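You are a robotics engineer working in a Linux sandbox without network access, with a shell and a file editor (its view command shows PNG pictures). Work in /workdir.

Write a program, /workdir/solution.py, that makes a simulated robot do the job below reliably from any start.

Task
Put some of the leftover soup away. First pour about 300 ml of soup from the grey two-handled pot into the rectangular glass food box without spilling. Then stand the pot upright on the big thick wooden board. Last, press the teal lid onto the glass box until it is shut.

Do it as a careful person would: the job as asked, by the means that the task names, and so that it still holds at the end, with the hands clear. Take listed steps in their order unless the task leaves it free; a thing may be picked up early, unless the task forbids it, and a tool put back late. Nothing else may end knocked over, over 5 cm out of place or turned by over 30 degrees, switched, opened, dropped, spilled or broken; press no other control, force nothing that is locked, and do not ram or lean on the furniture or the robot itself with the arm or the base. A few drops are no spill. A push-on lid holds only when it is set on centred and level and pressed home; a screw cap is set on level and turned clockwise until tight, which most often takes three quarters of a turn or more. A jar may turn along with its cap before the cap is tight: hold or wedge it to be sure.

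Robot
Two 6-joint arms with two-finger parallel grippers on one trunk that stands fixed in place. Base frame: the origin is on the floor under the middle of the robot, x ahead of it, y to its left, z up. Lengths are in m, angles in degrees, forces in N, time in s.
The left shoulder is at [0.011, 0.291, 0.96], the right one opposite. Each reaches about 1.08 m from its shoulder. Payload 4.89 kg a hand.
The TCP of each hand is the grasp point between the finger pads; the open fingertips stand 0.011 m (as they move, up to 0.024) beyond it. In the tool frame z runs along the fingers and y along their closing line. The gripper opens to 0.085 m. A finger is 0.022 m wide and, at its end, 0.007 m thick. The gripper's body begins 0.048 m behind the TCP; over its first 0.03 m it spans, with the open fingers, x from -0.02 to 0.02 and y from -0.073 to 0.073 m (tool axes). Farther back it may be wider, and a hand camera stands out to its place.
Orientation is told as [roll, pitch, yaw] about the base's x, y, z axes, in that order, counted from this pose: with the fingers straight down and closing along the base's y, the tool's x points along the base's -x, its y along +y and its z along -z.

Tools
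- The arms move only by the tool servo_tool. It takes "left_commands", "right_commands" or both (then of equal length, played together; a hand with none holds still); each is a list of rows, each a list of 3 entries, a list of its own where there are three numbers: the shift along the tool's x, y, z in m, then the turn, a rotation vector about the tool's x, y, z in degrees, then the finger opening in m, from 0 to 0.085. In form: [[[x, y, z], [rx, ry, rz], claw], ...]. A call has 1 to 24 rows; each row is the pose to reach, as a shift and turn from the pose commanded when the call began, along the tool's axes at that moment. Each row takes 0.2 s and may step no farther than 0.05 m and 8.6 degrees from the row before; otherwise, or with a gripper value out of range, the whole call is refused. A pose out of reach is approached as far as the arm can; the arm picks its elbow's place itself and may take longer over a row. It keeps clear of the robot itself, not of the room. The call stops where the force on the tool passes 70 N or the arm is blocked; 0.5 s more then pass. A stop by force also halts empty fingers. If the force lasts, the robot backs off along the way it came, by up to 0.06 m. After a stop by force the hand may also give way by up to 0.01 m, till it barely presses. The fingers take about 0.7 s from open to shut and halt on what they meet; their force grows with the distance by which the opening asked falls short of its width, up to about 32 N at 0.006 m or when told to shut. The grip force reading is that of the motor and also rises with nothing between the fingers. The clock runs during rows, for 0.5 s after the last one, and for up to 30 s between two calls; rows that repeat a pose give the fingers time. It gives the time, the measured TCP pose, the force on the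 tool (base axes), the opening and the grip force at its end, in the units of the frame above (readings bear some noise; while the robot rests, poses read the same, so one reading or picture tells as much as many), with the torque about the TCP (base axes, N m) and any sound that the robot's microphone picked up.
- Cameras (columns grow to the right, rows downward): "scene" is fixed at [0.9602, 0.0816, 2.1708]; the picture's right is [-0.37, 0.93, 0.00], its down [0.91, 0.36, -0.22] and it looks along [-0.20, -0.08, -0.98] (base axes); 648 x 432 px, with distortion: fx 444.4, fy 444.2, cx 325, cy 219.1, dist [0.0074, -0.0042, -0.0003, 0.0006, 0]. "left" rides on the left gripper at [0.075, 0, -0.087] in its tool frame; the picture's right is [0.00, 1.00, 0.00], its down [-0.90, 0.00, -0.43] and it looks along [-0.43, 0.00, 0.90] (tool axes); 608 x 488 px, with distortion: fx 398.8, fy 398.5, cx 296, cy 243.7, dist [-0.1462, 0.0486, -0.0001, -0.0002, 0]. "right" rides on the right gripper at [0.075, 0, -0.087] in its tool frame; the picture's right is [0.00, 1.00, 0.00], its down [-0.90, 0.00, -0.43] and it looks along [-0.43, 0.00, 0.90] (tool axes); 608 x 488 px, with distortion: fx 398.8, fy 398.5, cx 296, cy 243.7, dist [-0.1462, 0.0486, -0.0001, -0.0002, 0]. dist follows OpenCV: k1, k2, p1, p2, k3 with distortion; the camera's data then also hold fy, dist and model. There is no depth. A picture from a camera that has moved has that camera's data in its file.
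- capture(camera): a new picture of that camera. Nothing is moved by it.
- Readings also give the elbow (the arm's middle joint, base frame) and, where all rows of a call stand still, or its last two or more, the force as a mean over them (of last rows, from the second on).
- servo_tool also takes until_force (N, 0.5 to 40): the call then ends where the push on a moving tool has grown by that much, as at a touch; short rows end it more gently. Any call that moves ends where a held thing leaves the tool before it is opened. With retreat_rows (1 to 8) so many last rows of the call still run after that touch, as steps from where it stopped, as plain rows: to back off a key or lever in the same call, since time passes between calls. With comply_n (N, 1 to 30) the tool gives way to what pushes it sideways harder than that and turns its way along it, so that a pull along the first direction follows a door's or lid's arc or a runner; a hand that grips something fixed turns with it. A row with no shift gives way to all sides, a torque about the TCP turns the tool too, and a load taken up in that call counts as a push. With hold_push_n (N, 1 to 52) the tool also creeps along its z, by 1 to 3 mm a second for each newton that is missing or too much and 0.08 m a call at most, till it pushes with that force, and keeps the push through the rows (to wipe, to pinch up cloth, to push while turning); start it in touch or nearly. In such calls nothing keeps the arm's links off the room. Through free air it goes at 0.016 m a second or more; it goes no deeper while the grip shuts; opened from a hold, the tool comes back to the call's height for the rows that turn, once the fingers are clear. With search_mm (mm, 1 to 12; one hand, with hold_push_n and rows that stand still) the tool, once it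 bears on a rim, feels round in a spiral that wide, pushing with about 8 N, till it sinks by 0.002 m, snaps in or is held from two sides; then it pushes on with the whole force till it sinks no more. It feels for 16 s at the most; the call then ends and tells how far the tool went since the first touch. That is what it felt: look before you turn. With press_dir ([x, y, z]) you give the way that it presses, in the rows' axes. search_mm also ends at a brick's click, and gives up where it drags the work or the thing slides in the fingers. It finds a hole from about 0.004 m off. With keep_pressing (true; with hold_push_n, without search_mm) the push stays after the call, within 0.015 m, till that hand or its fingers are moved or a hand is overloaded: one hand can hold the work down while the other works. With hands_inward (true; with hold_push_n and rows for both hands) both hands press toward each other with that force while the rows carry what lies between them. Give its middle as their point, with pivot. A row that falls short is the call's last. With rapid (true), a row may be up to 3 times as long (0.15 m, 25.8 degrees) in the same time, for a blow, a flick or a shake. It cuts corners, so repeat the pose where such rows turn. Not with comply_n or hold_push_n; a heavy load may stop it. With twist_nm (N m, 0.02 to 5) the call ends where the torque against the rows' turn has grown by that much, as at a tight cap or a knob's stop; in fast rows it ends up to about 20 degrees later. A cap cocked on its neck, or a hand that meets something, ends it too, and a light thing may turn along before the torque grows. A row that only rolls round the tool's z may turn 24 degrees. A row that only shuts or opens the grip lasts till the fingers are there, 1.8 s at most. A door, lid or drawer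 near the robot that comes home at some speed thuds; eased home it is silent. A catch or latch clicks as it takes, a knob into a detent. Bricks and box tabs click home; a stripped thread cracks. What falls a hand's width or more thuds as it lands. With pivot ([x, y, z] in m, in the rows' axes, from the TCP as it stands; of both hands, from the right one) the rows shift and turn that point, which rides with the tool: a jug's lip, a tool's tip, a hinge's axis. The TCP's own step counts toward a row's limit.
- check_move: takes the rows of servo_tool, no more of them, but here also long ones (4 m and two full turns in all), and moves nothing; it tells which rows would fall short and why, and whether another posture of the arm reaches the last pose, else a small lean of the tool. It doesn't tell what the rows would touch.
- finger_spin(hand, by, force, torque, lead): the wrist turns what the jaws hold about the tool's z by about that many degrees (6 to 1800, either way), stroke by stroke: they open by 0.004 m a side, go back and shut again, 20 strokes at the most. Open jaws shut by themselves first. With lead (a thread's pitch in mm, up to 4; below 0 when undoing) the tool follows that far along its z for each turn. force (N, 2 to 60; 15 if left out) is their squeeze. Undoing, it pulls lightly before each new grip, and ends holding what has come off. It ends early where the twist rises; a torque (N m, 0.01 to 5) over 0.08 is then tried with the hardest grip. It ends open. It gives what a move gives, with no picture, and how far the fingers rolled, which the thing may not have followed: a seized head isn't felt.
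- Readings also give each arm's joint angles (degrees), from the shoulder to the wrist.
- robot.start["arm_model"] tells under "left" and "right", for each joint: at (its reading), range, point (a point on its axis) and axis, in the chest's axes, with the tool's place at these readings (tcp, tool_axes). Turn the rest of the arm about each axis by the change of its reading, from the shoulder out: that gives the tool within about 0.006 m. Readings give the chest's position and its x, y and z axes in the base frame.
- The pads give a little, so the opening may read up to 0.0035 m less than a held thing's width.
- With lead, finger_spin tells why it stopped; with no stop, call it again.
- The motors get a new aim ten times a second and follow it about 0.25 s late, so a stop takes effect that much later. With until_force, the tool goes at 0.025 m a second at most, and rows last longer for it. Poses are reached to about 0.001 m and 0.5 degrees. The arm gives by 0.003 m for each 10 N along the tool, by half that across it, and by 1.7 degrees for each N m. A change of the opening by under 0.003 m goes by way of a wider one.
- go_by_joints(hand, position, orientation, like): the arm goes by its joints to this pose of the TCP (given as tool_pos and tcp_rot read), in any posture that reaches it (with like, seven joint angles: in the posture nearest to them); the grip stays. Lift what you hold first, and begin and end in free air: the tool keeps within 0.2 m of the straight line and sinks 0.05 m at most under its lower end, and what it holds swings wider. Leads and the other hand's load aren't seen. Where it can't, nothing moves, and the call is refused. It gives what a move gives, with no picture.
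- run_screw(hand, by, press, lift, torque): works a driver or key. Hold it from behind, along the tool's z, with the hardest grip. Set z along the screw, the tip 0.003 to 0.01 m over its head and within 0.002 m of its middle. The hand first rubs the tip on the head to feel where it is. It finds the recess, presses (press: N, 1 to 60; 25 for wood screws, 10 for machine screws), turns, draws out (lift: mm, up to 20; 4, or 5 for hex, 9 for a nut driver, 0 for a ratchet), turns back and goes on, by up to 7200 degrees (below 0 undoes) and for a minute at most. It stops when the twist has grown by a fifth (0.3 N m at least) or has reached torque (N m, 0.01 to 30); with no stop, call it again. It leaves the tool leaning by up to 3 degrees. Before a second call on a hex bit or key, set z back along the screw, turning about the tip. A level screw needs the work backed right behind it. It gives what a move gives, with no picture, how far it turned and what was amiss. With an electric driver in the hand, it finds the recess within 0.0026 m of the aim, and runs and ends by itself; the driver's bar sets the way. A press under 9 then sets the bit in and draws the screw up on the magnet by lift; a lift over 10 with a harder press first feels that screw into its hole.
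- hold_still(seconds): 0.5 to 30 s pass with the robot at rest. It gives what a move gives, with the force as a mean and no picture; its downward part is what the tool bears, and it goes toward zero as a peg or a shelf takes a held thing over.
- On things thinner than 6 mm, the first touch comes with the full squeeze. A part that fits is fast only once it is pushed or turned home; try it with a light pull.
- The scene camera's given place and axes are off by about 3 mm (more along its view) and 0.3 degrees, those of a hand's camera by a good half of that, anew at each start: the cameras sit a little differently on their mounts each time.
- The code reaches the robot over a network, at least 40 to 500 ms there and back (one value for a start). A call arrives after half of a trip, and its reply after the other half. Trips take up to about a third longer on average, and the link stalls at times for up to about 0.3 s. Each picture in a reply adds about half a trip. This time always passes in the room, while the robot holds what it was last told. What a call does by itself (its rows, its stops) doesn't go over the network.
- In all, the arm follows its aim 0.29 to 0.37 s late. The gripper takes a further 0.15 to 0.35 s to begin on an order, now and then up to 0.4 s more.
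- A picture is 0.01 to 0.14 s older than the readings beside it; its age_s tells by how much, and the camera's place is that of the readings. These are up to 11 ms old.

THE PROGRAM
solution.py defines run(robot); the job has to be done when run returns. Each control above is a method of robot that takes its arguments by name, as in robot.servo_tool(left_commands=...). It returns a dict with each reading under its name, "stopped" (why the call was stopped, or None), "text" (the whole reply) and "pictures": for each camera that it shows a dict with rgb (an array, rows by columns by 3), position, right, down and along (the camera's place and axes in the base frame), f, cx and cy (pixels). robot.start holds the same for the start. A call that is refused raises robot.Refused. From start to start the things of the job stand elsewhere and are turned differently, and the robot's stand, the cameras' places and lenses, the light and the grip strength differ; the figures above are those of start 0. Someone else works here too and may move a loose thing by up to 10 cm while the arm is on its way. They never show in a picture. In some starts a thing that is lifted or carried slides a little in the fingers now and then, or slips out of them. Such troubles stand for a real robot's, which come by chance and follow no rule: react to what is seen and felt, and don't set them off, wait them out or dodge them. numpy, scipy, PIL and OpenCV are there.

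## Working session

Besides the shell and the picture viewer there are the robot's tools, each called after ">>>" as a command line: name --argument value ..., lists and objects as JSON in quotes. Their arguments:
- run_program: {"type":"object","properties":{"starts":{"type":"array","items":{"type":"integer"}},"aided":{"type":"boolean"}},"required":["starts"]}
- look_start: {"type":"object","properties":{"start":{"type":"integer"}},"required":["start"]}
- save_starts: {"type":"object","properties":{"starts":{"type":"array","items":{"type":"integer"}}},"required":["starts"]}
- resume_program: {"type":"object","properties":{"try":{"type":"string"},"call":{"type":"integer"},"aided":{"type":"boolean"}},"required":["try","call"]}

Start 0 reads:
clock: 0.0
left_tool_pos: [0.3499, 0.1672, 1.2969]
left_tcp_rot: [0.0, 0.0, 0.0]
left_contact_force: [0.1, -0.7, -0.4]
left_wrist_torque: [0.01, 0.0, 0.04]
left_grip_width: 0.0853
left_grip_force: 0.1
left_joint angles: [20.7, -12.9, 0.0, 78.1, 65.2, 90.0, 20.6]
left_elbow: [-0.0294, 0.448, 1.3744]
right_tool_pos: [0.376, -0.0954, 1.2484]
right_tcp_rot: [0.0, 0.0, 0.0]
right_contact_force: [0.2, -0.1, -0.3]
right_wrist_torque: [-0.03, 0.0, 0.01]
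right_grip_width: 0.0851
right_grip_force: 0.0
right_joint angles: [28.6, -5.9, 0.0, 80.0, 74.0, 90.0, 28.6]
right_elbow: [0.0165, -0.4364, 1.3803]
chest position: [-0.0001, 0.0001, 0.9599]
chest axes: [[1.0, -0.0004, 0.0], [0.0004, 1.0, 0.0], [0.0, 0.0, 1.0]]
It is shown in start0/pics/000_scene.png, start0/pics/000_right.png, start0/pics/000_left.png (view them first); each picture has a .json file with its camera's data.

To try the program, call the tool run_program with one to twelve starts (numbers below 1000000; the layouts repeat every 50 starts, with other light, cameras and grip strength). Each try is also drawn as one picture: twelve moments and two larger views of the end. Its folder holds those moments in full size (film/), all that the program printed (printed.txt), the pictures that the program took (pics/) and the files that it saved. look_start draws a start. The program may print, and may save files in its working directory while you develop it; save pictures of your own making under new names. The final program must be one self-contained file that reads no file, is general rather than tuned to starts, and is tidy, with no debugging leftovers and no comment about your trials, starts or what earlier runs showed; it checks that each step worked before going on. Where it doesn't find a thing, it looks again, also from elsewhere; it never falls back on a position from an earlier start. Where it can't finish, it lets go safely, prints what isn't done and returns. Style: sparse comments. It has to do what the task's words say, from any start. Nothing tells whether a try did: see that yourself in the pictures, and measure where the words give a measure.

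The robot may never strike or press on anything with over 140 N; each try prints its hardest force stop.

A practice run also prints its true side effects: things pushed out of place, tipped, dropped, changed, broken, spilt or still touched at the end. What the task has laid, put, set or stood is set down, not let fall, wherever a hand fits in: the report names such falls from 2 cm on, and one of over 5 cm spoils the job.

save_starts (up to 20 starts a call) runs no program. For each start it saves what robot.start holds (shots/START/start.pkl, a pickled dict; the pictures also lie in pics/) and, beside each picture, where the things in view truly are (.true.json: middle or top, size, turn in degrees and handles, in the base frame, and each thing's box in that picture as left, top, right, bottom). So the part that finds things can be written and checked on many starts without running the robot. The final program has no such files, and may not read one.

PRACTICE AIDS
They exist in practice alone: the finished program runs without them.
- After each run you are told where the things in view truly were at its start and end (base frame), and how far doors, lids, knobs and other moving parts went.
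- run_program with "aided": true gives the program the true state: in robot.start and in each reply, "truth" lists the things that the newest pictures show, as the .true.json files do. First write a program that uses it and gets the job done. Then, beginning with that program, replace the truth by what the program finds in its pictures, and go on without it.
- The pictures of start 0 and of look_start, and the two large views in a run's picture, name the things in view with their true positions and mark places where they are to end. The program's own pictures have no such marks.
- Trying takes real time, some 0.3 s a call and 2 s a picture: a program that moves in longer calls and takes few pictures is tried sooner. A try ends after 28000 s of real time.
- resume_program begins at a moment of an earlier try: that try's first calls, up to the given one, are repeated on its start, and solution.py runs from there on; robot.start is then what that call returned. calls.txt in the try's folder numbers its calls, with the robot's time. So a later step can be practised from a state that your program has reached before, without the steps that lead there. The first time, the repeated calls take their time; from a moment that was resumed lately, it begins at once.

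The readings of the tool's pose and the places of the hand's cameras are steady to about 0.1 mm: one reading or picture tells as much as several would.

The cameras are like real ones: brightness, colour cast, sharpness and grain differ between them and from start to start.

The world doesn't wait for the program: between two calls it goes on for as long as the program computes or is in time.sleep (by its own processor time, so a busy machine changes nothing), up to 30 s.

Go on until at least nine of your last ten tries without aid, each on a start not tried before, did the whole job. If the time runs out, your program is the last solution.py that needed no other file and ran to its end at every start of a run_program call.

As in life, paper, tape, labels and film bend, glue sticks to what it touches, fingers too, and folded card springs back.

```bash
cd /workdir; ls -laR . | head -50; cat start0/pics/*.json; nproc; free -g; python3 -c "import cv2, scipy, numpy; print(cv2.__version__, scipy.__version__, numpy.__version__)"; pip list 2>/dev/null
```

```text
.:
total 16
drwxr-xr-x  4 agent agent 4096 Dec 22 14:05 .
drwxr-xr-x 22 root  root  4096 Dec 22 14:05 ..
drwxr-xr-x  2 agent agent 4096 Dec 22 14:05 pics
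drwxr-xr-x  3 agent agent 4096 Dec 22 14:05 start0

./pics:
total 8
drwxr-xr-x 2 agent agent 4096 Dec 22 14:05 .
drwxr-xr-x 4 agent agent 4096 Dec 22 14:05 ..

./start0:
total 12
drwxr-xr-x 3 agent agent 4096 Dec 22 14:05 .
drwxr-xr-x 4 agent agent 4096 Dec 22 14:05 ..
drwxr-xr-x 2 agent agent 4096 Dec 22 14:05 pics

./start0/pics:
total 1060
drwxr-xr-x 2 agent agent   4096 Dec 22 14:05 .
drwxr-xr-x 3 agent agent   4096 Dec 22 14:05 ..
-rw-r--r-- 1 agent agent    270 Jan  1  1970 000_left.json
-rw-r--r-- 1 agent agent 350538 Jan  1  1970 000_left.png
-rw-r--r-- 1 agent agent    276 Jan  1  1970 000_right.json
-rw-r--r-- 1 agent agent 349005 Jan  1  1970 000_right.png
-rw-r--r-- 1 agent agent    277 Jan  1  1970 000_scene.json
-rw-r--r-- 1 agent agent 358594 Jan  1  1970 000_scene.png
{"position": [0.2751, 0.1668, 1.384], "right": [0.0006, 1.0, 0.0005], "down": [0.9029, -0.0007, 0.43], "along": [0.43, 0.0002, -0.9029], "f": 398.8, "cx": 296.0, "cy": 243.7, "fy": 398.5, "dist": [-0.1462, 0.0486, -0.0001, -0.0002, 0], "model": "radial", "age_s": 0.071}{"position": [0.3014, -0.0959, 1.3361], "right": [0.0005, 1.0, 0.0003], "down": [0.9029, -0.0006, 0.4298], "along": [0.4298, 0.0001, -0.9029], "f": 398.8, "cx": 296.0, "cy": 243.7, "fy": 398.5, "dist": [-0.1462, 0.0486, -0.0001, -0.0002, 0], "model": "radial", "age_s": 0.075}{"position": [0.9602, 0.0816, 2.1708], "right": [-0.3693, 0.9293, 0.0], "down": [0.9066, 0.3603, -0.2196], "along": [-0.2041, -0.0811, -0.9756], "f": 444.4, "cx": 325.0, "cy": 219.1, "fy": 444.2, "dist": [0.0074, -0.0042, -0.0003, 0.0006, 0], "model": "radial", "age_s": 0.095}2
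               total        used        free      shared  buff/cache   available
Mem:               3           0           3           0           0           3
Swap:              0           0           0
4.12.0 1.16.1 2.3.5
```

View /workdir/start0/pics/000_scene.png

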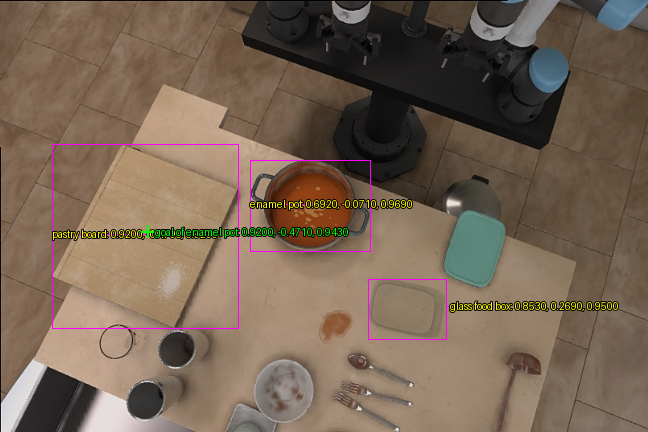

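View /workdir/start0/pics/000_right.png

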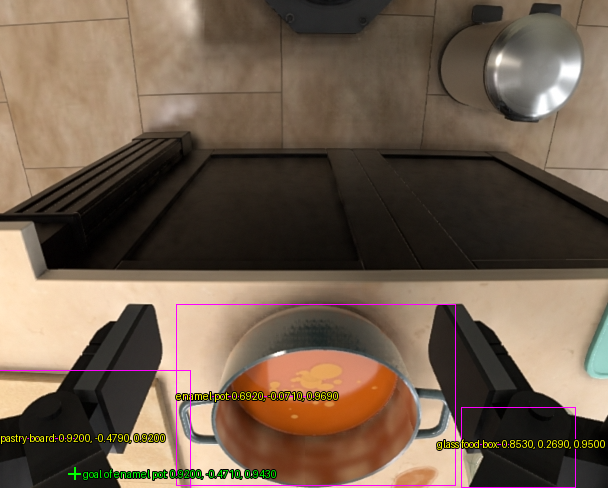

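View /workdir/start0/pics/000_left.png

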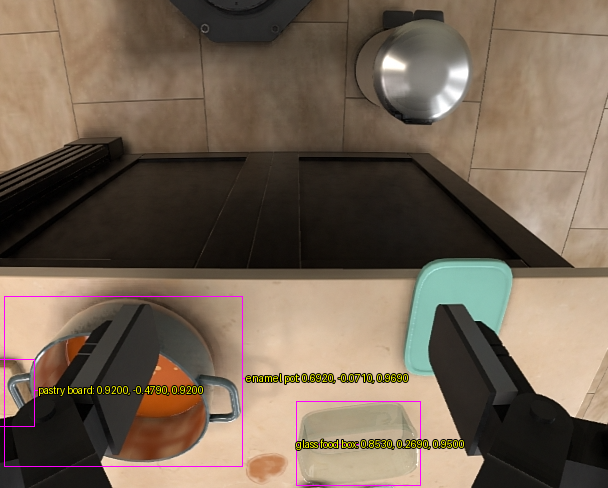

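>>> save_starts --starts '[0,1,2,3,4,5,6,7,8,9,10,11,12,13,14,15,16,17,18,19]'

```text
shots/0: start.pkl, pics/000_scene.true.json, pics/000_right.true.json, pics/000_left.true.json
shots/1: start.pkl, pics/000_scene.true.json, pics/000_right.true.json, pics/000_left.true.json
shots/2: start.pkl, pics/000_scene.true.json, pics/000_right.true.json, pics/000_left.true.json
shots/3: start.pkl, pics/000_scene.true.json, pics/000_right.true.json, pics/000_left.true.json
shots/4: start.pkl, pics/000_scene.true.json, pics/000_right.true.json, pics/000_left.true.json
shots/5: start.pkl, pics/000_scene.true.json, pics/000_right.true.json, pics/000_left.true.json
shots/6: start.pkl, pics/000_scene.true.json, pics/000_right.true.json, pics/000_left.true.json
shots/7: start.pkl, pics/000_scene.true.json, pics/000_right.true.json, pics/000_left.true.json
shots/8: start.pkl, pics/000_scene.true.json, pics/000_right.true.json, pics/000_left.true.json
shots/9: start.pkl, pics/000_scene.true.json, pics/000_right.true.json, pics/000_left.true.json
shots/10: start.pkl, pics/000_scene.true.json, pics/000_right.true.json, pics/000_left.true.json
shots/11: start.pkl, pics/000_scene.true.json, pics/000_right.true.json, pics/000_left.true.json
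shots/12: start.pkl, pics/000_scene.true.json, pics/000_right.true.json, pics/000_left.true.json
shots/13: start.pkl, pics/000_scene.true.json, pics/000_right.true.json, pics/000_left.true.json
shots/14: start.pkl, pics/000_scene.true.json, pics/000_right.true.json, pics/000_left.true.json
shots/15: start.pkl, pics/000_scene.true.json, pics/000_right.true.json, pics/000_left.true.json
shots/16: start.pkl, pics/000_scene.true.json, pics/000_right.true.json, pics/000_left.true.json
shots/17: start.pkl, pics/000_scene.true.json, pics/000_right.true.json, pics/000_left.true.json
shots/18: start.pkl, pics/000_scene.true.json, pics/000_right.true.json, pics/000_left.true.json
shots/19: start.pkl, pics/000_scene.true.json, pics/000_right.true.json, pics/000_left.true.json
```

```bash
cd /workdir; ls -R shots | head -40; cat shots/0/pics/*.true.json; python3 -c "
import pickle
d=pickle.load(open('shots/0/start.pkl','rb'))
for k,v in d.items():
    if k=='pictures':
        for c,p in v.items(): print(c,{a:(b if a!='rgb' else b.shape) for a,b in p.items()})
    else: print(k,repr(v))
"
```

```text
shots:
0
1
10
11
12
13
14
15
16
17
18
19
2
3
4
5
6
7
8
9

shots/0:
pics
start.pkl

shots/0/pics:
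000_left.json
000_left.png
000_left.true.json
000_right.json
000_right.png
000_right.true.json
000_scene.json
000_scene.png
000_scene.true.json

shots/1:
pics
start.pkl
{"time_s": 0.0, "things": [{"name": "enamel pot", "centre": [0.692, -0.071, 0.969], "size": [0.336, 0.242, 0.098], "yaw": -88.0, "tilt": 0, "foot_top_z": [0.92, 1.018], "handles": [[0.687, 0.087, 1.008], [0.697, -0.229, 1.008]], "box": [4, 296, 242, 466]}, {"name": "glass food box", "centre": [0.853, 0.269, 0.95], "size": [0.194, 0.134, 0.059], "yaw": -81.0, "tilt": 0, "foot_top_z": [0.92, 0.979], "box": [296, 401, 420, 485]}, {"name": "pastry board", "centre": [0.92, -0.479, 0.92], "size": [0.42, 0.376, 0.04], "yaw": 180.0, "tilt": 0, "foot_top_z": [0.9, 0.94], "box": [-22, 359, 34, 426]}]}{"time_s": 0.0, "things": [{"name": "enamel pot", "centre": [0.692, -0.071, 0.969], "size": [0.336, 0.242, 0.098], "yaw": -88.0, "tilt": 0, "foot_top_z": [0.92, 1.018], "handles": [[0.687, 0.087, 1.008], [0.697, -0.229, 1.008]], "box": [176, 304, 455, 485]}, {"name": "glass food box", "centre": [0.853, 0.269, 0.95], "size": [0.194, 0.134, 0.059], "yaw": -81.0, "tilt": 0, "foot_top_z": [0.92, 0.979], "box": [461, 407, 575, 487]}, {"name": "pastry board", "centre": [0.92, -0.479, 0.92], "size": [0.42, 0.376, 0.04], "yaw": 180.0, "tilt": 0, "foot_top_z": [0.9, 0.94], "box": [-22, 370, 190, 504]}]}{"time_s": 0.0, "things": [{"name": "enamel pot", "centre": [0.692, -0.071, 0.969], "size": [0.336, 0.242, 0.098], "yaw": -88.0, "tilt": 0, "foot_top_z": [0.92, 1.018], "handles": [[0.687, 0.087, 1.008], [0.697, -0.229, 1.008]], "box": [250, 160, 370, 251]}, {"name": "glass food box", "centre": [0.853, 0.269, 0.95], "size": [0.194, 0.134, 0.059], "yaw": -81.0, "tilt": 0, "foot_top_z": [0.92, 0.979], "box": [368, 279, 446, 339]},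 {"name": "pastry board", "centre": [0.92, -0.479, 0.92], "size": [0.42, 0.376, 0.04], "yaw": 180.0, "tilt": 0, "foot_top_z": [0.9, 0.94], "box": [52, 144, 238, 328]}]}stopped None
text 'clock: 0.0\nleft_tool_pos: [0.3499, 0.1672, 1.2969]\nleft_tcp_rot: [0.0, 0.0, 0.0]\nleft_contact_force: [0.1, -0.7, -0.4]\nleft_wrist_torque: [0.01, 0.0, 0.04]\nleft_grip_width: 0.0853\nleft_grip_force: 0.1\nleft_joint angles: [20.7, -12.9, 0.0, 78.1, 65.2, 90.0, 20.6]\nleft_elbow: [-0.0294, 0.448, 1.3744]\nright_tool_pos: [0.376, -0.0954, 1.2484]\nright_tcp_rot: [0.0, 0.0, 0.0]\nright_contact_force: [0.2, -0.1, -0.3]\nright_wrist_torque: [-0.03, 0.0, 0.01]\nright_grip_width: 0.0851\nright_grip_force: 0.0\nright_joint angles: [28.6, -5.9, 0.0, 80.0, 74.0, 90.0, 28.6]\nright_elbow: [0.0165, -0.4364, 1.3803]\nchest position: [-0.0001, 0.0001, 0.9599]\nchest axes: [[1.0, -0.0004, 0.0], [0.0004, 1.0, 0.0], [0.0, 0.0, 1.0]]'
clock 0.0
left_tool_pos [0.3499, 0.1672, 1.2969]
left_tcp_rot [0.0, 0.0, 0.0]
left_contact_force [0.1, -0.7, -0.4]
left_wrist_torque [0.01, 0.0, 0.04]
left_grip_width 0.0853
left_grip_force 0.1
left_joint angles [20.7, -12.9, 0.0, 78.1, 65.2, 90.0, 20.6]
left_elbow [-0.0294, 0.448, 1.3744]
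right_tool_pos [0.376, -0.0954, 1.2484]
right_tcp_rot [0.0, 0.0, 0.0]
right_contact_force [0.2, -0.1, -0.3]
right_wrist_torque [-0.03, 0.0, 0.01]
right_grip_width 0.0851
right_grip_force 0.0
right_joint angles [28.6, -5.9, 0.0, 80.0, 74.0, 90.0, 28.6]
right_elbow [0.0165, -0.4364, 1.3803]
chest position [-0.0001, 0.0001, 0.9599]
chest axes [[1.0, -0.0004, 0.0], [0.0004, 1.0, 0.0], [0.0, 0.0, 1.0]]
scene {'position': array([0.9602, 0.0816, 2.1708]), 'right': array([-0.3693,  0.9293,  0.    ]), 'down': array([ 0.9066,  0.3603, -0.2196]), 'along': array([-0.2041, -0.0811, -0.9756]), 'f': 444.4, 'cx': 325.0, 'cy': 219.1, 'fy': 444.2, 'dist': array([ 0.0074, -0.0042, -0.0003,  0.0006,  0.    ]), 'model': 'radial', 'age_s': 0.095, 'rgb': (432, 648, 3)}
right {'position': array([ 0.3014, -0.0959,  1.3361]), 'right': array([5.e-04, 1.e+00, 3.e-04]), 'down': array([ 9.029e-01, -6.000e-04,  4.298e-01]), 'along': array([ 4.298e-01,  1.000e-04, -9.029e-01]), 'f': 398.8, 'cx': 296.0, 'cy': 243.7, 'fy': 398.5, 'dist': array([-1.462e-01,  4.860e-02, -1.000e-04, -2.000e-04,  0.000e+00]), 'model': 'radial', 'age_s': 0.075, 'rgb': (488, 608, 3)}
left {'position': array([0.2751, 0.1668, 1.384 ]), 'right': array([6.e-04, 1.e+00, 5.e-04]), 'down': array([ 9.029e-01, -7.000e-04,  4.300e-01]), 'along': array([ 4.300e-01,  2.000e-04, -9.029e-01]), 'f': 398.8, 'cx': 296.0, 'cy': 243.7, 'fy': 398.5, 'dist': array([-1.462e-01,  4.860e-02, -1.000e-04, -2.000e-04,  0.000e+00]), 'model': 'radial', 'age_s': 0.071, 'rgb': (488, 608, 3)}
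arm_model {'left': {'at': [20.67, -12.94, 0.0, 78.11, 65.17, 90.0, 20.65], 'range': [[-170.0, 170.0], [-95.0, 112.0], [0.0, 0.0], [2.0, 164.0], [-66.0, 273.0], [-170.0, 170.0], [-175.0, 175.0]], 'point': [[0.06, 0.42, 0.0], [0.0113, 0.2909, 0.0], [0.0113, 0.2909, 0.0], [-0.0315, 0.4471, 0.4142], [0.3013, 0.3215, 0.5788], [0.2565, 0.2027, 0.5788], [0.35, 0.1674, 0.4788]], 'axis': [[0.0, 0.0, -1.0], [0.353, 0.9356, 0.0], [0.0, 0.0, 0.0], [0.353, 0.9356, 0.0], [-0.353, -0.9356, 0.0], [0.9356, -0.353, 0.0], [0.0, 0.0, 1.0]], 'slides': [False, False, False, False, False, False, False], 'tcp': [0.35, 0.1673, 0.3368], 'tool_axes': [[-1.0, 0.0004, 0.0], [0.0004, 1.0, 0.0], [0.0, 0.0, -1.0]]}, 'right': {'at': [28.56, -5.94, 0.0, 79.98, 74.05, 90.0, 28.58], 'range': [[-170.0, 170.0], [-95.0, 112.0], [0.0, 0.0], [2.0, 164.0], [-66.0, 273.0], [-170.0, 170.0], [-175.0, 175.0]], 'point': [[0.06, -0.42, 0.0], [-0.006, -0.2988, 0.0], [-0.006, -0.2988, 0.0], [0.018, -0.4349, 0.4227], [0.3491, -0.2547, 0.5305], [0.2884, -0.1431, 0.5305], [0.3762, -0.0953, 0.4305]], 'axis': [[0.0, 0.0, 1.0], [-0.4781, 0.8783, 0.0], [0.0, 0.0, 0.0], [-0.4781, 0.8783, 0.0], [0.4781, -0.8783, 0.0], [-0.8783, -0.4781, 0.0], [0.0, 0.0, -1.0]], 'slides': [False, False, False, False, False, False, False], 'tcp': [0.3762, -0.0953, 0.2884], 'tool_axes': [[-1.0, 0.0004, 0.0], [0.0004, 1.0, 0.0], [0.0, 0.0, -1.0]]}}
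```

>>> save_starts --starts '[20,21,22,23,24,25,26,27,28,29,30,31,32,33,34,35,36,37,38,39]'

```text
shots/20: start.pkl, pics/000_scene.true.json, pics/000_right.true.json, pics/000_left.true.json
shots/21: start.pkl, pics/000_scene.true.json, pics/000_right.true.json, pics/000_left.true.json
shots/22: start.pkl, pics/000_scene.true.json, pics/000_right.true.json, pics/000_left.true.json
shots/23: start.pkl, pics/000_scene.true.json, pics/000_right.true.json, pics/000_left.true.json
shots/24: start.pkl, pics/000_scene.true.json, pics/000_right.true.json, pics/000_left.true.json
shots/25: start.pkl, pics/000_scene.true.json, pics/000_right.true.json, pics/000_left.true.json
shots/26: start.pkl, pics/000_scene.true.json, pics/000_right.true.json, pics/000_left.true.json
shots/27: start.pkl, pics/000_scene.true.json, pics/000_right.true.json, pics/000_left.true.json
shots/28: start.pkl, pics/000_scene.true.json, pics/000_right.true.json, pics/000_left.true.json
shots/29: start.pkl, pics/000_scene.true.json, pics/000_right.true.json, pics/000_left.true.json
shots/30: start.pkl, pics/000_scene.true.json, pics/000_right.true.json, pics/000_left.true.json
shots/31: start.pkl, pics/000_scene.true.json, pics/000_right.true.json, pics/000_left.true.json
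shots/32: start.pkl, pics/000_scene.true.json, pics/000_right.true.json, pics/000_left.true.json
shots/33: start.pkl, pics/000_scene.true.json, pics/000_right.true.json, pics/000_left.true.json
shots/34: start.pkl, pics/000_scene.true.json, pics/000_right.true.json, pics/000_left.true.json
shots/35: start.pkl, pics/000_scene.true.json, pics/000_right.true.json, pics/000_left.true.json
shots/36: start.pkl, pics/000_scene.true.json, pics/000_right.true.json, pics/000_left.true.json
shots/37: start.pkl, pics/000_scene.true.json, pics/000_right.true.json, pics/000_left.true.json
shots/38: start.pkl, pics/000_scene.true.json, pics/000_right.true.json, pics/000_left.true.json
shots/39: start.pkl, pics/000_scene.true.json, pics/000_right.true.json, pics/000_left.true.json
```

```bash
cd /workdir; mkdir -p dev; cat > dev/mont.py <<'E'
import cv2,sys,numpy as np
def mont(ims,cols,out):
    h=max(i.shape[0] for i in ims);w=max(i.shape[1] for i in ims)
    rows=(len(ims)+cols-1)//cols
    M=np.zeros((rows*h,cols*w,3),np.uint8)
    for k,i in enumerate(ims):
        M[k//cols*h:k//cols*h+i.shape[0],k%cols*w:k%cols*w+i.shape[1]]=i
    cv2.imwrite(out,M)
if __name__=='__main__':
    mont([cv2.imread(f) for f in sys.argv[3:]],int(sys.argv[2]),sys.argv[1])
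E
python3 dev/mont.py dev/m0.png 3 shots/{1..9}/pics/000_scene.png
python3 dev/mont.py dev/m1.png 3 shots/{10..18}/pics/000_scene.png
python3 - <<'E'
import json,pickle
for s in range(20):
    t=json.load(open(f'shots/{s}/pics/000_scene.true.json'))
    d=pickle.load(open(f'shots/{s}/start.pkl','rb'))
    print(s,d['scene']['position'],d['scene']['f'],d['left_tool_pos'],d['right_tool_pos'],d['chest position'])
    for x in t['things']: print('    ',x['name'],x['centre'],x['size'],x['yaw'],x['foot_top_z'],x.get('handles',''))
E
```

```text
Traceback (most recent call last):
  File "<stdin>", line 5, in <module>
KeyError: 'scene'
```

```bash
cd /workdir; ls dev shots; python3 - <<'E'
import json,pickle
for s in range(40):
    t=json.load(open(f'shots/{s}/pics/000_scene.true.json'))
    d=pickle.load(open(f'shots/{s}/start.pkl','rb'))
    p=d['pictures']['scene']
    print(s,p['position'],p['f'],p['rgb'].shape,d['left_tool_pos'],d['right_tool_pos'],d['chest position'])
    for x in t['things']: print('    ',x['name'],x['centre'],x['size'],x['yaw'],x['foot_top_z'],x.get('handles',''))
E
```

```text
dev:
m0.png
m1.png
mont.py

shots:
0
1
10
11
12
13
14
15
16
17
18
19
2
20
21
22
23
24
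25
26
27
28
29
3
30
31
32
33
34
35
36
37
38
39
4
5
6
7
8
9
0 [0.9602 0.0816 2.1708] 444.4 (432, 648, 3) [0.3499, 0.1672, 1.2969] [0.376, -0.0954, 1.2484] [-0.0001, 0.0001, 0.9599]
     enamel pot [0.692, -0.071, 0.969] [0.336, 0.242, 0.098] -88.0 [0.92, 1.018] [[0.687, 0.087, 1.008], [0.697, -0.229, 1.008]]
     glass food box [0.853, 0.269, 0.95] [0.194, 0.134, 0.059] -81.0 [0.92, 0.979] 
     pastry board [0.92, -0.479, 0.92] [0.42, 0.376, 0.04] 180.0 [0.9, 0.94] 
1 [ 0.9671 -0.1234  2.1939] 424.3 (432, 648, 3) [0.4916, 0.2694, 1.247] [0.3816, -0.0709, 1.2896] [0.0001, -0.0, 0.96]
     enamel pot [0.738, -0.008, 0.969] [0.336, 0.242, 0.098] 91.0 [0.92, 1.018] [[0.742, -0.166, 1.008], [0.734, 0.15, 1.008]]
     glass food box [0.844, 0.289, 0.95] [0.194, 0.134, 0.059] 179.0 [0.92, 0.979] 
     pastry board [0.957, -0.446, 0.92] [0.42, 0.376, 0.04] 180.0 [0.9, 0.94] 
     box lid [0.62, 0.4, 0.925] [0.206, 0.142, 0.01] 180.0 [0.92, 0.929] 
2 [0.78   0.0519 2.1747] 579.2 (432, 648, 3) [0.4991, 0.3322, 1.2507] [0.4446, -0.1661, 1.2175] [0.0002, -0.0001, 0.96]
     enamel pot [0.689, -0.08, 0.969] [0.336, 0.242, 0.098] -180.0 [0.92, 1.018] [[0.847, -0.08, 1.008], [0.531, -0.08, 1.008]]
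     glass food box [0.699, 0.185, 0.95] [0.194, 0.134, 0.059] 11.0 [0.92, 0.979] 
     pastry board [0.851, -0.414, 0.93] [0.42, 0.376, 0.04] 179.0 [0.9, 0.961] 
     box lid [0.62, 0.4, 0.925] [0.206, 0.142, 0.01] -180.0 [0.92, 0.929] 
3 [1.1497 0.0571 2.1257] 461.4 (432, 648, 3) [0.3362, 0.1941, 1.2972] [0.4573, -0.125, 1.222] [-0.0001, 0.0001, 0.9601]
     enamel pot [0.758, -0.08, 0.969] [0.336, 0.242, 0.098] 180.0 [0.92, 1.018] [[0.916, -0.08, 1.008], [0.6, -0.08, 1.008]]
     glass food box [0.921, 0.199, 0.95] [0.194, 0.134, 0.059] 67.0 [0.92, 0.979] 
     pastry board [0.958, -0.446, 0.92] [0.42, 0.376, 0.04] 180.0 [0.9, 0.94] 
4 [0.8464 0.2341 2.1504] 384.8 (432, 648, 3) [0.4875, 0.2765, 1.2128] [0.3811, -0.0718, 1.2942] [-0.0, -0.0001, 0.96]
     enamel pot [0.799, -0.064, 0.969] [0.336, 0.242, 0.098] -26.0 [0.92, 1.018] [[0.657, 0.006, 1.008], [0.941, -0.134, 1.008]]
     glass food box [0.866, 0.288, 0.95] [0.194, 0.134, 0.059] 56.0 [0.92, 0.979] 
     pastry board [0.95, -0.446, 0.92] [0.42, 0.376, 0.04] 180.0 [0.9, 0.94] 
     box lid [0.62, 0.4, 0.925] [0.206, 0.142, 0.01] 180.0 [0.92, 0.929] 
5 [ 0.9818 -0.008   2.1938] 490.7 (432, 648, 3) [0.4108, 0.2368, 1.287] [0.3589, -0.1474, 1.2859] [0.0, -0.0001, 0.9598]
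     enamel pot [0.797, -0.119, 0.969] [0.336, 0.242, 0.098] -180.0 [0.92, 1.018] [[0.955, -0.118, 1.008], [0.639, -0.12, 1.008]]
     glass food box [0.67, 0.152, 0.95] [0.194, 0.134, 0.059] -86.0 [0.92, 0.979] 
     pastry board [0.92, -0.527, 0.92] [0.42, 0.376, 0.04] -180.0 [0.9, 0.94] 
     box lid [0.62, 0.35, 0.925] [0.206, 0.142, 0.01] -180.0 [0.92, 0.929] 
6 [ 0.7696 -0.4351  2.1418] 348.4 (432, 648, 3) [0.348, 0.1718, 1.2853] [0.3628, -0.1376, 1.2868] [0.0001, -0.0, 0.96]
     enamel pot [0.728, -0.08, 0.969] [0.336, 0.242, 0.098] -180.0 [0.92, 1.018] [[0.886, -0.08, 1.008], [0.57, -0.08, 1.008]]
     glass food box [0.862, 0.168, 0.95] [0.194, 0.134, 0.059] 10.0 [0.92, 0.979] 
     pastry board [0.928, -0.445, 0.93] [0.42, 0.376, 0.04] 180.0 [0.9, 0.961] 
7 [0.6258 0.0446 2.1765] 365.3 (432, 648, 3) [0.5086, 0.2359, 1.2131] [0.3569, -0.1523, 1.3153] [0.0001, -0.0, 0.96]
     enamel pot [0.678, -0.08, 0.969] [0.336, 0.242, 0.098] -180.0 [0.92, 1.018] [[0.836, -0.08, 1.008], [0.52, -0.08, 1.008]]
     glass food box [0.72, 0.167, 0.95] [0.194, 0.134, 0.059] -87.0 [0.92, 0.979] 
     pastry board [0.778, -0.441, 0.93] [0.42, 0.376, 0.04] 95.0 [0.9, 0.961] 
     box lid [0.62, 0.4, 0.925] [0.206, 0.142, 0.01] -180.0 [0.92, 0.929] 
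8 [ 0.9773 -0.3695  2.1519] 398.5 (432, 648, 3) [0.4134, 0.2326, 1.2746] [0.3754, -0.0979, 1.2528] [-0.0, 0.0002, 0.9599]
     enamel pot [0.734, -0.08, 0.969] [0.336, 0.242, 0.098] -14.0 [0.92, 1.018] [[0.581, -0.042, 1.008], [0.887, -0.119, 1.008]]
     glass food box [0.748, 0.225, 0.95] [0.194, 0.134, 0.059] -11.0 [0.92, 0.979] 
     pastry board [0.897, -0.446, 0.93] [0.42, 0.376, 0.04] -180.0 [0.9, 0.961] 
     box lid [0.62, 0.4, 0.925] [0.206, 0.142, 0.01] 180.0 [0.92, 0.929] 
9 [ 0.8359 -0.3185  2.1822] 361.0 (432, 648, 3) [0.467, 0.3101, 1.2651] [0.4447, -0.164, 1.2413] [-0.0001, 0.0002, 0.9602]
     enamel pot [0.68, -0.053, 0.969] [0.336, 0.242, 0.098] 177.0 [0.92, 1.018] [[0.838, -0.061, 1.008], [0.522, -0.045, 1.008]]
     glass food box [0.816, 0.202, 0.95] [0.194, 0.134, 0.059] 72.0 [0.92, 0.979] 
     pastry board [0.882, -0.446, 0.931] [0.42, 0.376, 0.04] -180.0 [0.9, 0.962] 
     box lid [0.62, 0.4, 0.925] [0.206, 0.142, 0.01] 180.0 [0.92, 0.929] 
10 [0.9144 0.208  2.1245] 463.6 (432, 648, 3) [0.354, 0.159, 1.3139] [0.4455, -0.1633, 1.2125] [0.0001, 0.0, 0.96]
     enamel pot [0.693, -0.054, 0.969] [0.336, 0.242, 0.098] -6.0 [0.92, 1.018] [[0.536, -0.039, 1.008], [0.85, -0.069, 1.008]]
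     glass food box [0.801, 0.206, 0.95] [0.194, 0.134, 0.059] -13.0 [0.92, 0.979] 
     pastry board [0.837, -0.438, 0.93] [0.42, 0.376, 0.04] 174.0 [0.9, 0.961] 
11 [ 0.8334 -0.1004  2.2158] 430.0 (432, 648, 3) [0.3512, 0.1657, 1.2851] [0.379, -0.0831, 1.2538] [-0.0001, 0.0, 0.96]
     enamel pot [0.806, -0.095, 0.969] [0.336, 0.242, 0.098] 173.0 [0.92, 1.018] [[0.963, -0.114, 1.008], [0.649, -0.077, 1.008]]
     glass food box [0.883, 0.214, 0.95] [0.194, 0.134, 0.059] -111.0 [0.92, 0.979] 
     pastry board [0.92, -0.472, 0.92] [0.42, 0.376, 0.04] 180.0 [0.9, 0.94] 
12 [0.7487 0.1109 2.2059] 384.6 (432, 648, 3) [0.4639, 0.315, 1.2364] [0.38, -0.0789, 1.2766] [0.0002, -0.0001, 0.9601]
     enamel pot [0.72, -0.06, 0.969] [0.336, 0.242, 0.098] 180.0 [0.92, 1.018] [[0.878, -0.06, 1.008], [0.562, -0.06, 1.008]]
     glass food box [0.771, 0.194, 0.95] [0.194, 0.134, 0.059] 43.0 [0.92, 0.979] 
     pastry board [0.92, -0.426, 0.92] [0.42, 0.376, 0.04] 180.0 [0.9, 0.94] 
     box lid [0.62, 0.45, 0.925] [0.206, 0.142, 0.01] 180.0 [0.92, 0.929] 
13 [1.1251 0.0059 2.1558] 452.7 (432, 648, 3) [0.4297, 0.1996, 1.2658] [0.3735, -0.1044, 1.266] [-0.0001, 0.0, 0.9597]
     enamel pot [0.874, -0.067, 0.969] [0.336, 0.242, 0.098] -87.0 [0.92, 1.018] [[0.866, 0.09, 1.008], [0.882, -0.225, 1.008]]
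     glass food box [0.879, 0.224, 0.95] [0.194, 0.134, 0.059] -154.0 [0.92, 0.979] 
     pastry board [0.957, -0.446, 0.92] [0.42, 0.376, 0.04] 180.0 [0.9, 0.94] 
     box lid [0.62, 0.4, 0.925] [0.206, 0.142, 0.01] 180.0 [0.92, 0.929] 
14 [ 1.0858 -0.404   2.1601] 398.4 (432, 648, 3) [0.4341, 0.191, 1.2425] [0.4388, -0.1807, 1.2297] [-0.0, 0.0002, 0.96]
     enamel pot [0.79, -0.135, 0.969] [0.336, 0.242, 0.098] -152.0 [0.92, 1.018] [[0.929, -0.061, 1.008], [0.651, -0.209, 1.008]]
     glass food box [0.756, 0.162, 0.95] [0.194, 0.134, 0.059] 13.0 [0.92, 0.979] 
     pastry board [0.92, -0.529, 0.92] [0.42, 0.376, 0.04] -180.0 [0.9, 0.94] 
     box lid [0.62, 0.35, 0.925] [0.206, 0.142, 0.01] -180.0 [0.92, 0.929] 
15 [ 0.7929 -0.4707  2.1464] 357.9 (432, 648, 3) [0.3943, 0.2634, 1.2782] [0.3776, -0.0894, 1.2372] [-0.0002, 0.0002, 0.9599]
     enamel pot [0.673, -0.08, 0.969] [0.336, 0.242, 0.098] -180.0 [0.92, 1.018] [[0.831, -0.08, 1.008], [0.515, -0.08, 1.008]]
     glass food box [0.66, 0.175, 0.95] [0.194, 0.134, 0.059] -151.0 [0.92, 0.979] 
     pastry board [0.873, -0.445, 0.93] [0.42, 0.376, 0.04] 180.0 [0.9, 0.961] 
     box lid [0.62, 0.4, 0.925] [0.206, 0.142, 0.01] -180.0 [0.92, 0.929] 
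16 [0.7225 0.0197 2.2181] 384.3 (432, 648, 3) [0.3904, 0.2696, 1.3078] [0.4425, -0.1713, 1.2245] [-0.0001, 0.0001, 0.96]
     enamel pot [0.719, -0.068, 0.969] [0.336, 0.242, 0.098] 160.0 [0.92, 1.018] [[0.868, -0.121, 1.008], [0.57, -0.015, 1.008]]
     glass food box [0.939, 0.226, 0.95] [0.194, 0.134, 0.059] -97.0 [0.92, 0.979] 
     pastry board [0.918, -0.461, 0.93] [0.42, 0.376, 0.04] 177.0 [0.9, 0.96] 
17 [ 0.848  -0.3354  2.1471] 433.8 (432, 648, 3) [0.4226, 0.2153, 1.2466] [0.3892, -0.579, 1.2285] [0.0001, -0.0001, 0.96]
     enamel pot [0.848, -0.042, 0.969] [0.336, 0.242, 0.098] 162.0 [0.92, 1.018] [[0.998, -0.091, 1.008], [0.698, 0.007, 1.008]]
     glass food box [0.933, 0.255, 0.95] [0.194, 0.134, 0.059] 154.0 [0.92, 0.979] 
     pastry board [0.808, -0.427, 0.93] [0.42, 0.376, 0.04] -175.0 [0.9, 0.961] 
     box lid [0.67, 0.4, 0.925] [0.206, 0.142, 0.01] 180.0 [0.92, 0.929] 
18 [ 1.0539 -0.187   2.1526] 395.5 (432, 648, 3) [0.3932, 0.2654, 1.2794] [0.3831, -0.0626, 1.294] [-0.0001, 0.0001, 0.9602]
     enamel pot [0.806, -0.038, 0.969] [0.336, 0.242, 0.098] -171.0 [0.92, 1.018] [[0.962, -0.013, 1.008], [0.65, -0.064, 1.008]]
     glass food box [0.734, 0.25, 0.95] [0.194, 0.134, 0.059] -12.0 [0.92, 0.979] 
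     pastry board [0.921, -0.425, 0.93] [0.42, 0.376, 0.04] 1.0 [0.899, 0.961] 
19 [0.9438 0.171  2.1404] 458.0 (432, 648, 3) [0.4183, 0.2238, 1.2628] [0.3738, -0.104, 1.2413] [0.0, 0.0, 0.96]
     enamel pot [0.903, -0.035, 0.969] [0.336, 0.242, 0.098] 1.0 [0.92, 1.018] [[0.745, -0.037, 1.008], [1.061, -0.033, 1.008]]
     glass food box [0.855, 0.203, 0.95] [0.194, 0.134, 0.059] 159.0 [0.92, 0.979] 
     pastry board [0.921, -0.395, 0.93] [0.42, 0.376, 0.04] 180.0 [0.9, 0.961] 
20 [0.698  0.2062 2.164 ] 396.5 (432, 648, 3) [0.426, 0.2088, 1.2689] [0.3682, -0.1225, 1.2904] [-0.0001, -0.0002, 0.96]
     enamel pot [0.689, -0.08, 0.969] [0.336, 0.242, 0.098] 180.0 [0.92, 1.018] [[0.847, -0.08, 1.008], [0.531, -0.08, 1.008]]
     glass food box [0.808, 0.169, 0.95] [0.194, 0.134, 0.059] -106.0 [0.92, 0.979] 
     pastry board [0.818, -0.458, 0.93] [0.42, 0.376, 0.04] -171.0 [0.9, 0.961] 
     box lid [0.62, 0.4, 0.925] [0.206, 0.142, 0.01] 180.0 [0.92, 0.929] 
21 [ 0.8686 -0.1188  2.2147] 421.8 (432, 648, 3) [0.3561, 0.1538, 1.284] [0.4529, -0.1404, 1.228] [-0.0, 0.0, 0.9599]
     enamel pot [0.817, -0.07, 0.969] [0.336, 0.242, 0.098] -180.0 [0.92, 1.018] [[0.975, -0.069, 1.008], [0.659, -0.071, 1.008]]
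     glass food box [0.802, 0.154, 0.95] [0.194, 0.134, 0.059] 172.0 [0.92, 0.979] 
     pastry board [0.938, -0.496, 0.92] [0.42, 0.376, 0.04] 180.0 [0.9, 0.94] 
22 [0.8141 0.1418 2.1625] 421.0 (432, 648, 3) [0.4561, 0.326, 1.2582] [0.3822, -0.0667, 1.2725] [-0.0001, 0.0, 0.96]
     enamel pot [0.801, -0.041, 0.969] [0.336, 0.242, 0.098] 4.0 [0.92, 1.018] [[0.643, -0.053, 1.008], [0.959, -0.029, 1.008]]
     glass food box [0.866, 0.237, 0.95] [0.194, 0.134, 0.059] 142.0 [0.92, 0.979] 
     pastry board [0.924, -0.396, 0.93] [0.42, 0.376, 0.04] 180.0 [0.9, 0.961] 
     box lid [0.67, 0.45, 0.925] [0.206, 0.142, 0.01] 180.0 [0.92, 0.929] 
23 [1.083  0.029  2.1106] 528.9 (432, 648, 3) [0.4552, 0.3267, 1.2551] [0.4545, -0.1359, 1.2365] [0.0001, -0.0, 0.9601]
     enamel pot [0.838, -0.049, 0.969] [0.336, 0.242, 0.098] -11.0 [0.92, 1.018] [[0.683, -0.019, 1.008], [0.993, -0.08, 1.008]]
     glass food box [0.839, 0.212, 0.95] [0.194, 0.134, 0.059] 174.0 [0.92, 0.979] 
     pastry board [0.805, -0.407, 0.93] [0.42, 0.376, 0.04] 0.0 [0.9, 0.961] 
     box lid [0.62, 0.45, 0.925] [0.206, 0.142, 0.01] 180.0 [0.92, 0.929] 
24 [0.5301 0.1975 2.1222] 329.8 (432, 648, 3) [0.3524, 0.1628, 1.2832] [0.4429, -0.1701, 1.2291] [0.0002, -0.0, 0.9599]
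     enamel pot [0.768, -0.109, 0.969] [0.336, 0.242, 0.098] -178.0 [0.92, 1.018] [[0.926, -0.104, 1.008], [0.61, -0.114, 1.008]]
     glass food box [0.854, 0.152, 0.95] [0.194, 0.134, 0.059] -29.0 [0.92, 0.979] 
     pastry board [0.918, -0.445, 0.93] [0.42, 0.376, 0.04] 180.0 [0.9, 0.961] 
25 [ 0.8482 -0.4834  2.1613] 352.5 (432, 648, 3) [0.4823, 0.2853, 1.2553] [0.4602, -0.114, 1.1901] [0.0001, -0.0001, 0.96]
     enamel pot [0.786, -0.113, 0.969] [0.336, 0.242, 0.098] -168.0 [0.92, 1.018] [[0.94, -0.08, 1.008], [0.631, -0.146, 1.008]]
     glass food box [0.872, 0.253, 0.95] [0.194, 0.134, 0.059] 116.0 [0.92, 0.979] 
     pastry board [0.92, -0.475, 0.92] [0.42, 0.376, 0.04] 180.0 [0.9, 0.94] 
     box lid [0.62, 0.4, 0.925] [0.206, 0.142, 0.01] 180.0 [0.92, 0.929] 
26 [0.5313 0.0659 2.1722] 347.2 (432, 648, 3) [0.4344, 0.1899, 1.2659] [0.4424, -0.1711, 1.2374] [0.0, -0.0001, 0.9599]
     enamel pot [0.67, -0.13, 0.969] [0.336, 0.242, 0.098] -180.0 [0.92, 1.018] [[0.828, -0.13, 1.008], [0.512, -0.13, 1.008]]
     glass food box [0.795, 0.139, 0.95] [0.194, 0.134, 0.059] -143.0 [0.92, 0.979] 
     pastry board [0.87, -0.495, 0.93] [0.42, 0.376, 0.04] 180.0 [0.9, 0.961] 
     box lid [0.62, 0.35, 0.925] [0.206, 0.142, 0.01] -180.0 [0.92, 0.929] 
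27 [ 0.8989 -0.2703  2.2065] 396.7 (432, 648, 3) [0.3515, 0.164, 1.3159] [0.4935, -0.2662, 1.2177] [-0.0002, -0.0, 0.96]
     enamel pot [0.757, -0.13, 0.969] [0.336, 0.242, 0.098] 180.0 [0.92, 1.018] [[0.915, -0.13, 1.008], [0.599, -0.13, 1.008]]
     glass food box [0.761, 0.103, 0.95] [0.194, 0.134, 0.059] 166.0 [0.92, 0.979] 
     pastry board [0.865, -0.506, 0.93] [0.42, 0.376, 0.04] 5.0 [0.9, 0.961] 
28 [ 0.9669 -0.389   2.1715] 368.4 (432, 648, 3) [0.3429, 0.1814, 1.3129] [0.3595, -0.1456, 1.3119] [-0.0, -0.0001, 0.9598]
     enamel pot [0.881, -0.123, 0.969] [0.336, 0.242, 0.098] -9.0 [0.92, 1.018] [[0.725, -0.099, 1.008], [1.037, -0.147, 1.008]]
     glass food box [0.859, 0.27, 0.95] [0.194, 0.134, 0.059] -10.0 [0.92, 0.979] 
     pastry board [0.958, -0.496, 0.92] [0.42, 0.376, 0.04] -180.0 [0.9, 0.94] 
29 [ 0.7326 -0.2863  2.1908] 348.9 (432, 648, 3) [0.3465, 0.1748, 1.2846] [0.3705, -0.115, 1.2982] [-0.0, -0.0, 0.9601]
     enamel pot [0.678, -0.08, 0.969] [0.336, 0.242, 0.098] 180.0 [0.92, 1.018] [[0.836, -0.08, 1.008], [0.52, -0.08, 1.008]]
     glass food box [0.728, 0.165, 0.95] [0.194, 0.134, 0.059] 5.0 [0.92, 0.979] 
     pastry board [0.878, -0.446, 0.93] [0.42, 0.376, 0.04] 180.0 [0.9, 0.961] 
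30 [ 1.0489 -0.3966  2.1214] 393.7 (432, 648, 3) [0.3486, 0.1704, 1.2858] [0.3781, -0.0868, 1.2906] [0.0001, 0.0003, 0.9601]
     enamel pot [0.72, -0.054, 0.969] [0.336, 0.242, 0.098] 180.0 [0.92, 1.018] [[0.878, -0.054, 1.008], [0.562, -0.054, 1.008]]
     glass food box [0.669, 0.179, 0.95] [0.194, 0.134, 0.059] -18.0 [0.92, 0.979] 
     pastry board [0.92, -0.421, 0.92] [0.42, 0.376, 0.04] 180.0 [0.9, 0.94] 
31 [ 0.8932 -0.1388  2.1919] 433.3 (432, 648, 3) [0.4623, 0.3165, 1.2426] [0.4606, -0.1129, 1.19] [-0.0, -0.0001, 0.9602]
     enamel pot [0.706, -0.03, 0.969] [0.336, 0.242, 0.098] 180.0 [0.92, 1.018] [[0.864, -0.03, 1.008], [0.548, -0.03, 1.008]]
     glass food box [0.709, 0.222, 0.95] [0.194, 0.134, 0.059] 106.0 [0.92, 0.979] 
     pastry board [0.906, -0.396, 0.93] [0.42, 0.376, 0.04] -180.0 [0.9, 0.96] 
     box lid [0.62, 0.45, 0.925] [0.206, 0.142, 0.01] 180.0 [0.92, 0.929] 
32 [ 0.9847 -0.1877  2.188 ] 413.3 (432, 648, 3) [0.3578, 0.1495, 1.3019] [0.368, -0.1229, 1.2796] [0.0001, 0.0, 0.9601]
     enamel pot [0.708, -0.118, 0.969] [0.336, 0.242, 0.098] 165.0 [0.92, 1.018] [[0.861, -0.158, 1.008], [0.555, -0.079, 1.008]]
     glass food box [0.657, 0.15, 0.95] [0.194, 0.134, 0.059] 180.0 [0.92, 0.979] 
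     pastry board [0.897, -0.496, 0.93] [0.42, 0.376, 0.04] -180.0 [0.9, 0.961] 
33 [0.7984 0.2775 2.1195] 380.6 (432, 648, 3) [0.4148, 0.2297, 1.2643] [0.3714, -0.1129, 1.2617] [0.0001, -0.0, 0.9599]
     enamel pot [0.701, -0.03, 0.969] [0.336, 0.242, 0.098] 180.0 [0.92, 1.018] [[0.859, -0.03, 1.008], [0.543, -0.03, 1.008]]
     glass food box [0.864, 0.285, 0.95] [0.194, 0.134, 0.059] -67.0 [0.92, 0.979] 
     pastry board [0.856, -0.381, 0.93] [0.42, 0.376, 0.04] 88.0 [0.9, 0.961] 
34 [0.5017 0.0797 2.1682] 334.3 (432, 648, 3) [0.3617, 0.14, 1.3027] [0.3605, -0.1426, 1.2932] [0.0, -0.0002, 0.9601]
     enamel pot [0.699, -0.13, 0.969] [0.336, 0.242, 0.098] -180.0 [0.92, 1.018] [[0.857, -0.13, 1.008], [0.541, -0.13, 1.008]]
     glass food box [0.827, 0.118, 0.95] [0.194, 0.134, 0.059] -177.0 [0.92, 0.979] 
     pastry board [0.9, -0.496, 0.93] [0.42, 0.376, 0.04] -180.0 [0.9, 0.961] 
35 [ 1.0305 -0.2941  2.1844] 387.1 (432, 648, 3) [0.3563, 0.1534, 1.274] [0.3723, -0.109, 1.2839] [0.0002, 0.0, 0.9602]
     enamel pot [0.714, -0.124, 0.969] [0.336, 0.242, 0.098] 9.0 [0.92, 1.018] [[0.558, -0.15, 1.008], [0.87, -0.099, 1.008]]
     glass food box [0.66, 0.176, 0.95] [0.194, 0.134, 0.059] -10.0 [0.92, 0.979] 
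     pastry board [0.951, -0.496, 0.92] [0.42, 0.376, 0.04] 180.0 [0.9, 0.94] 
36 [0.8473 0.0074 2.1616] 500.7 (432, 648, 3) [0.4259, 0.2088, 1.2804] [0.3735, -0.1052, 1.2591] [0.0001, -0.0001, 0.96]
     enamel pot [0.68, -0.13, 0.969] [0.336, 0.242, 0.098] 180.0 [0.92, 1.018] [[0.838, -0.13, 1.008], [0.522, -0.13, 1.008]]
     glass food box [0.691, 0.154, 0.95] [0.194, 0.134, 0.059] 106.0 [0.92, 0.979] 
     pastry board [0.745, -0.5, 0.93] [0.42, 0.376, 0.04] -94.0 [0.9, 0.961] 
     box lid [0.62, 0.35, 0.925] [0.206, 0.142, 0.01] 180.0 [0.92, 0.929] 
37 [ 0.8773 -0.2485  2.1932] 361.8 (432, 648, 3) [0.4011, 0.2531, 1.2738] [0.4546, -0.1345, 1.2221] [0.0002, 0.0002, 0.9601]
     enamel pot [0.747, -0.007, 0.969] [0.336, 0.242, 0.098] -18.0 [0.92, 1.018] [[0.597, 0.041, 1.008], [0.897, -0.056, 1.008]]
     glass food box [0.763, 0.269, 0.95] [0.194, 0.134, 0.059] 161.0 [0.92, 0.979] 
     pastry board [0.929, -0.41, 0.93] [0.42, 0.376, 0.04] 1.0 [0.898, 0.961] 
38 [ 0.9347 -0.2065  2.2141] 416.4 (432, 648, 3) [0.4252, 0.2107, 1.2751] [0.3462, -0.1753, 1.3171] [-0.0001, 0.0, 0.96]
     enamel pot [0.761, -0.167, 0.969] [0.336, 0.242, 0.098] 165.0 [0.92, 1.018] [[0.914, -0.208, 1.008], [0.608, -0.126, 1.008]]
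     glass food box [0.858, 0.152, 0.95] [0.194, 0.134, 0.059] 164.0 [0.92, 0.979] 
     pastry board [0.92, -0.532, 0.92] [0.42, 0.376, 0.04] -180.0 [0.9, 0.94] 
     box lid [0.62, 0.35, 0.925] [0.206, 0.142, 0.01] -180.0 [0.92, 0.929] 
39 [ 0.835  -0.3228  2.1852] 355.8 (432, 648, 3) [0.3318, 0.2008, 1.3102] [0.3694, -0.1178, 1.2973] [-0.0003, 0.0001, 0.9601]
     enamel pot [0.72, -0.066, 0.969] [0.336, 0.242, 0.098] 180.0 [0.92, 1.018] [[0.878, -0.066, 1.008], [0.562, -0.066, 1.008]]
     glass food box [0.797, 0.189, 0.95] [0.194, 0.134, 0.059] 66.0 [0.92, 0.979] 
     pastry board [0.92, -0.433, 0.92] [0.42, 0.376, 0.04] 180.0 [0.9, 0.94] 
```

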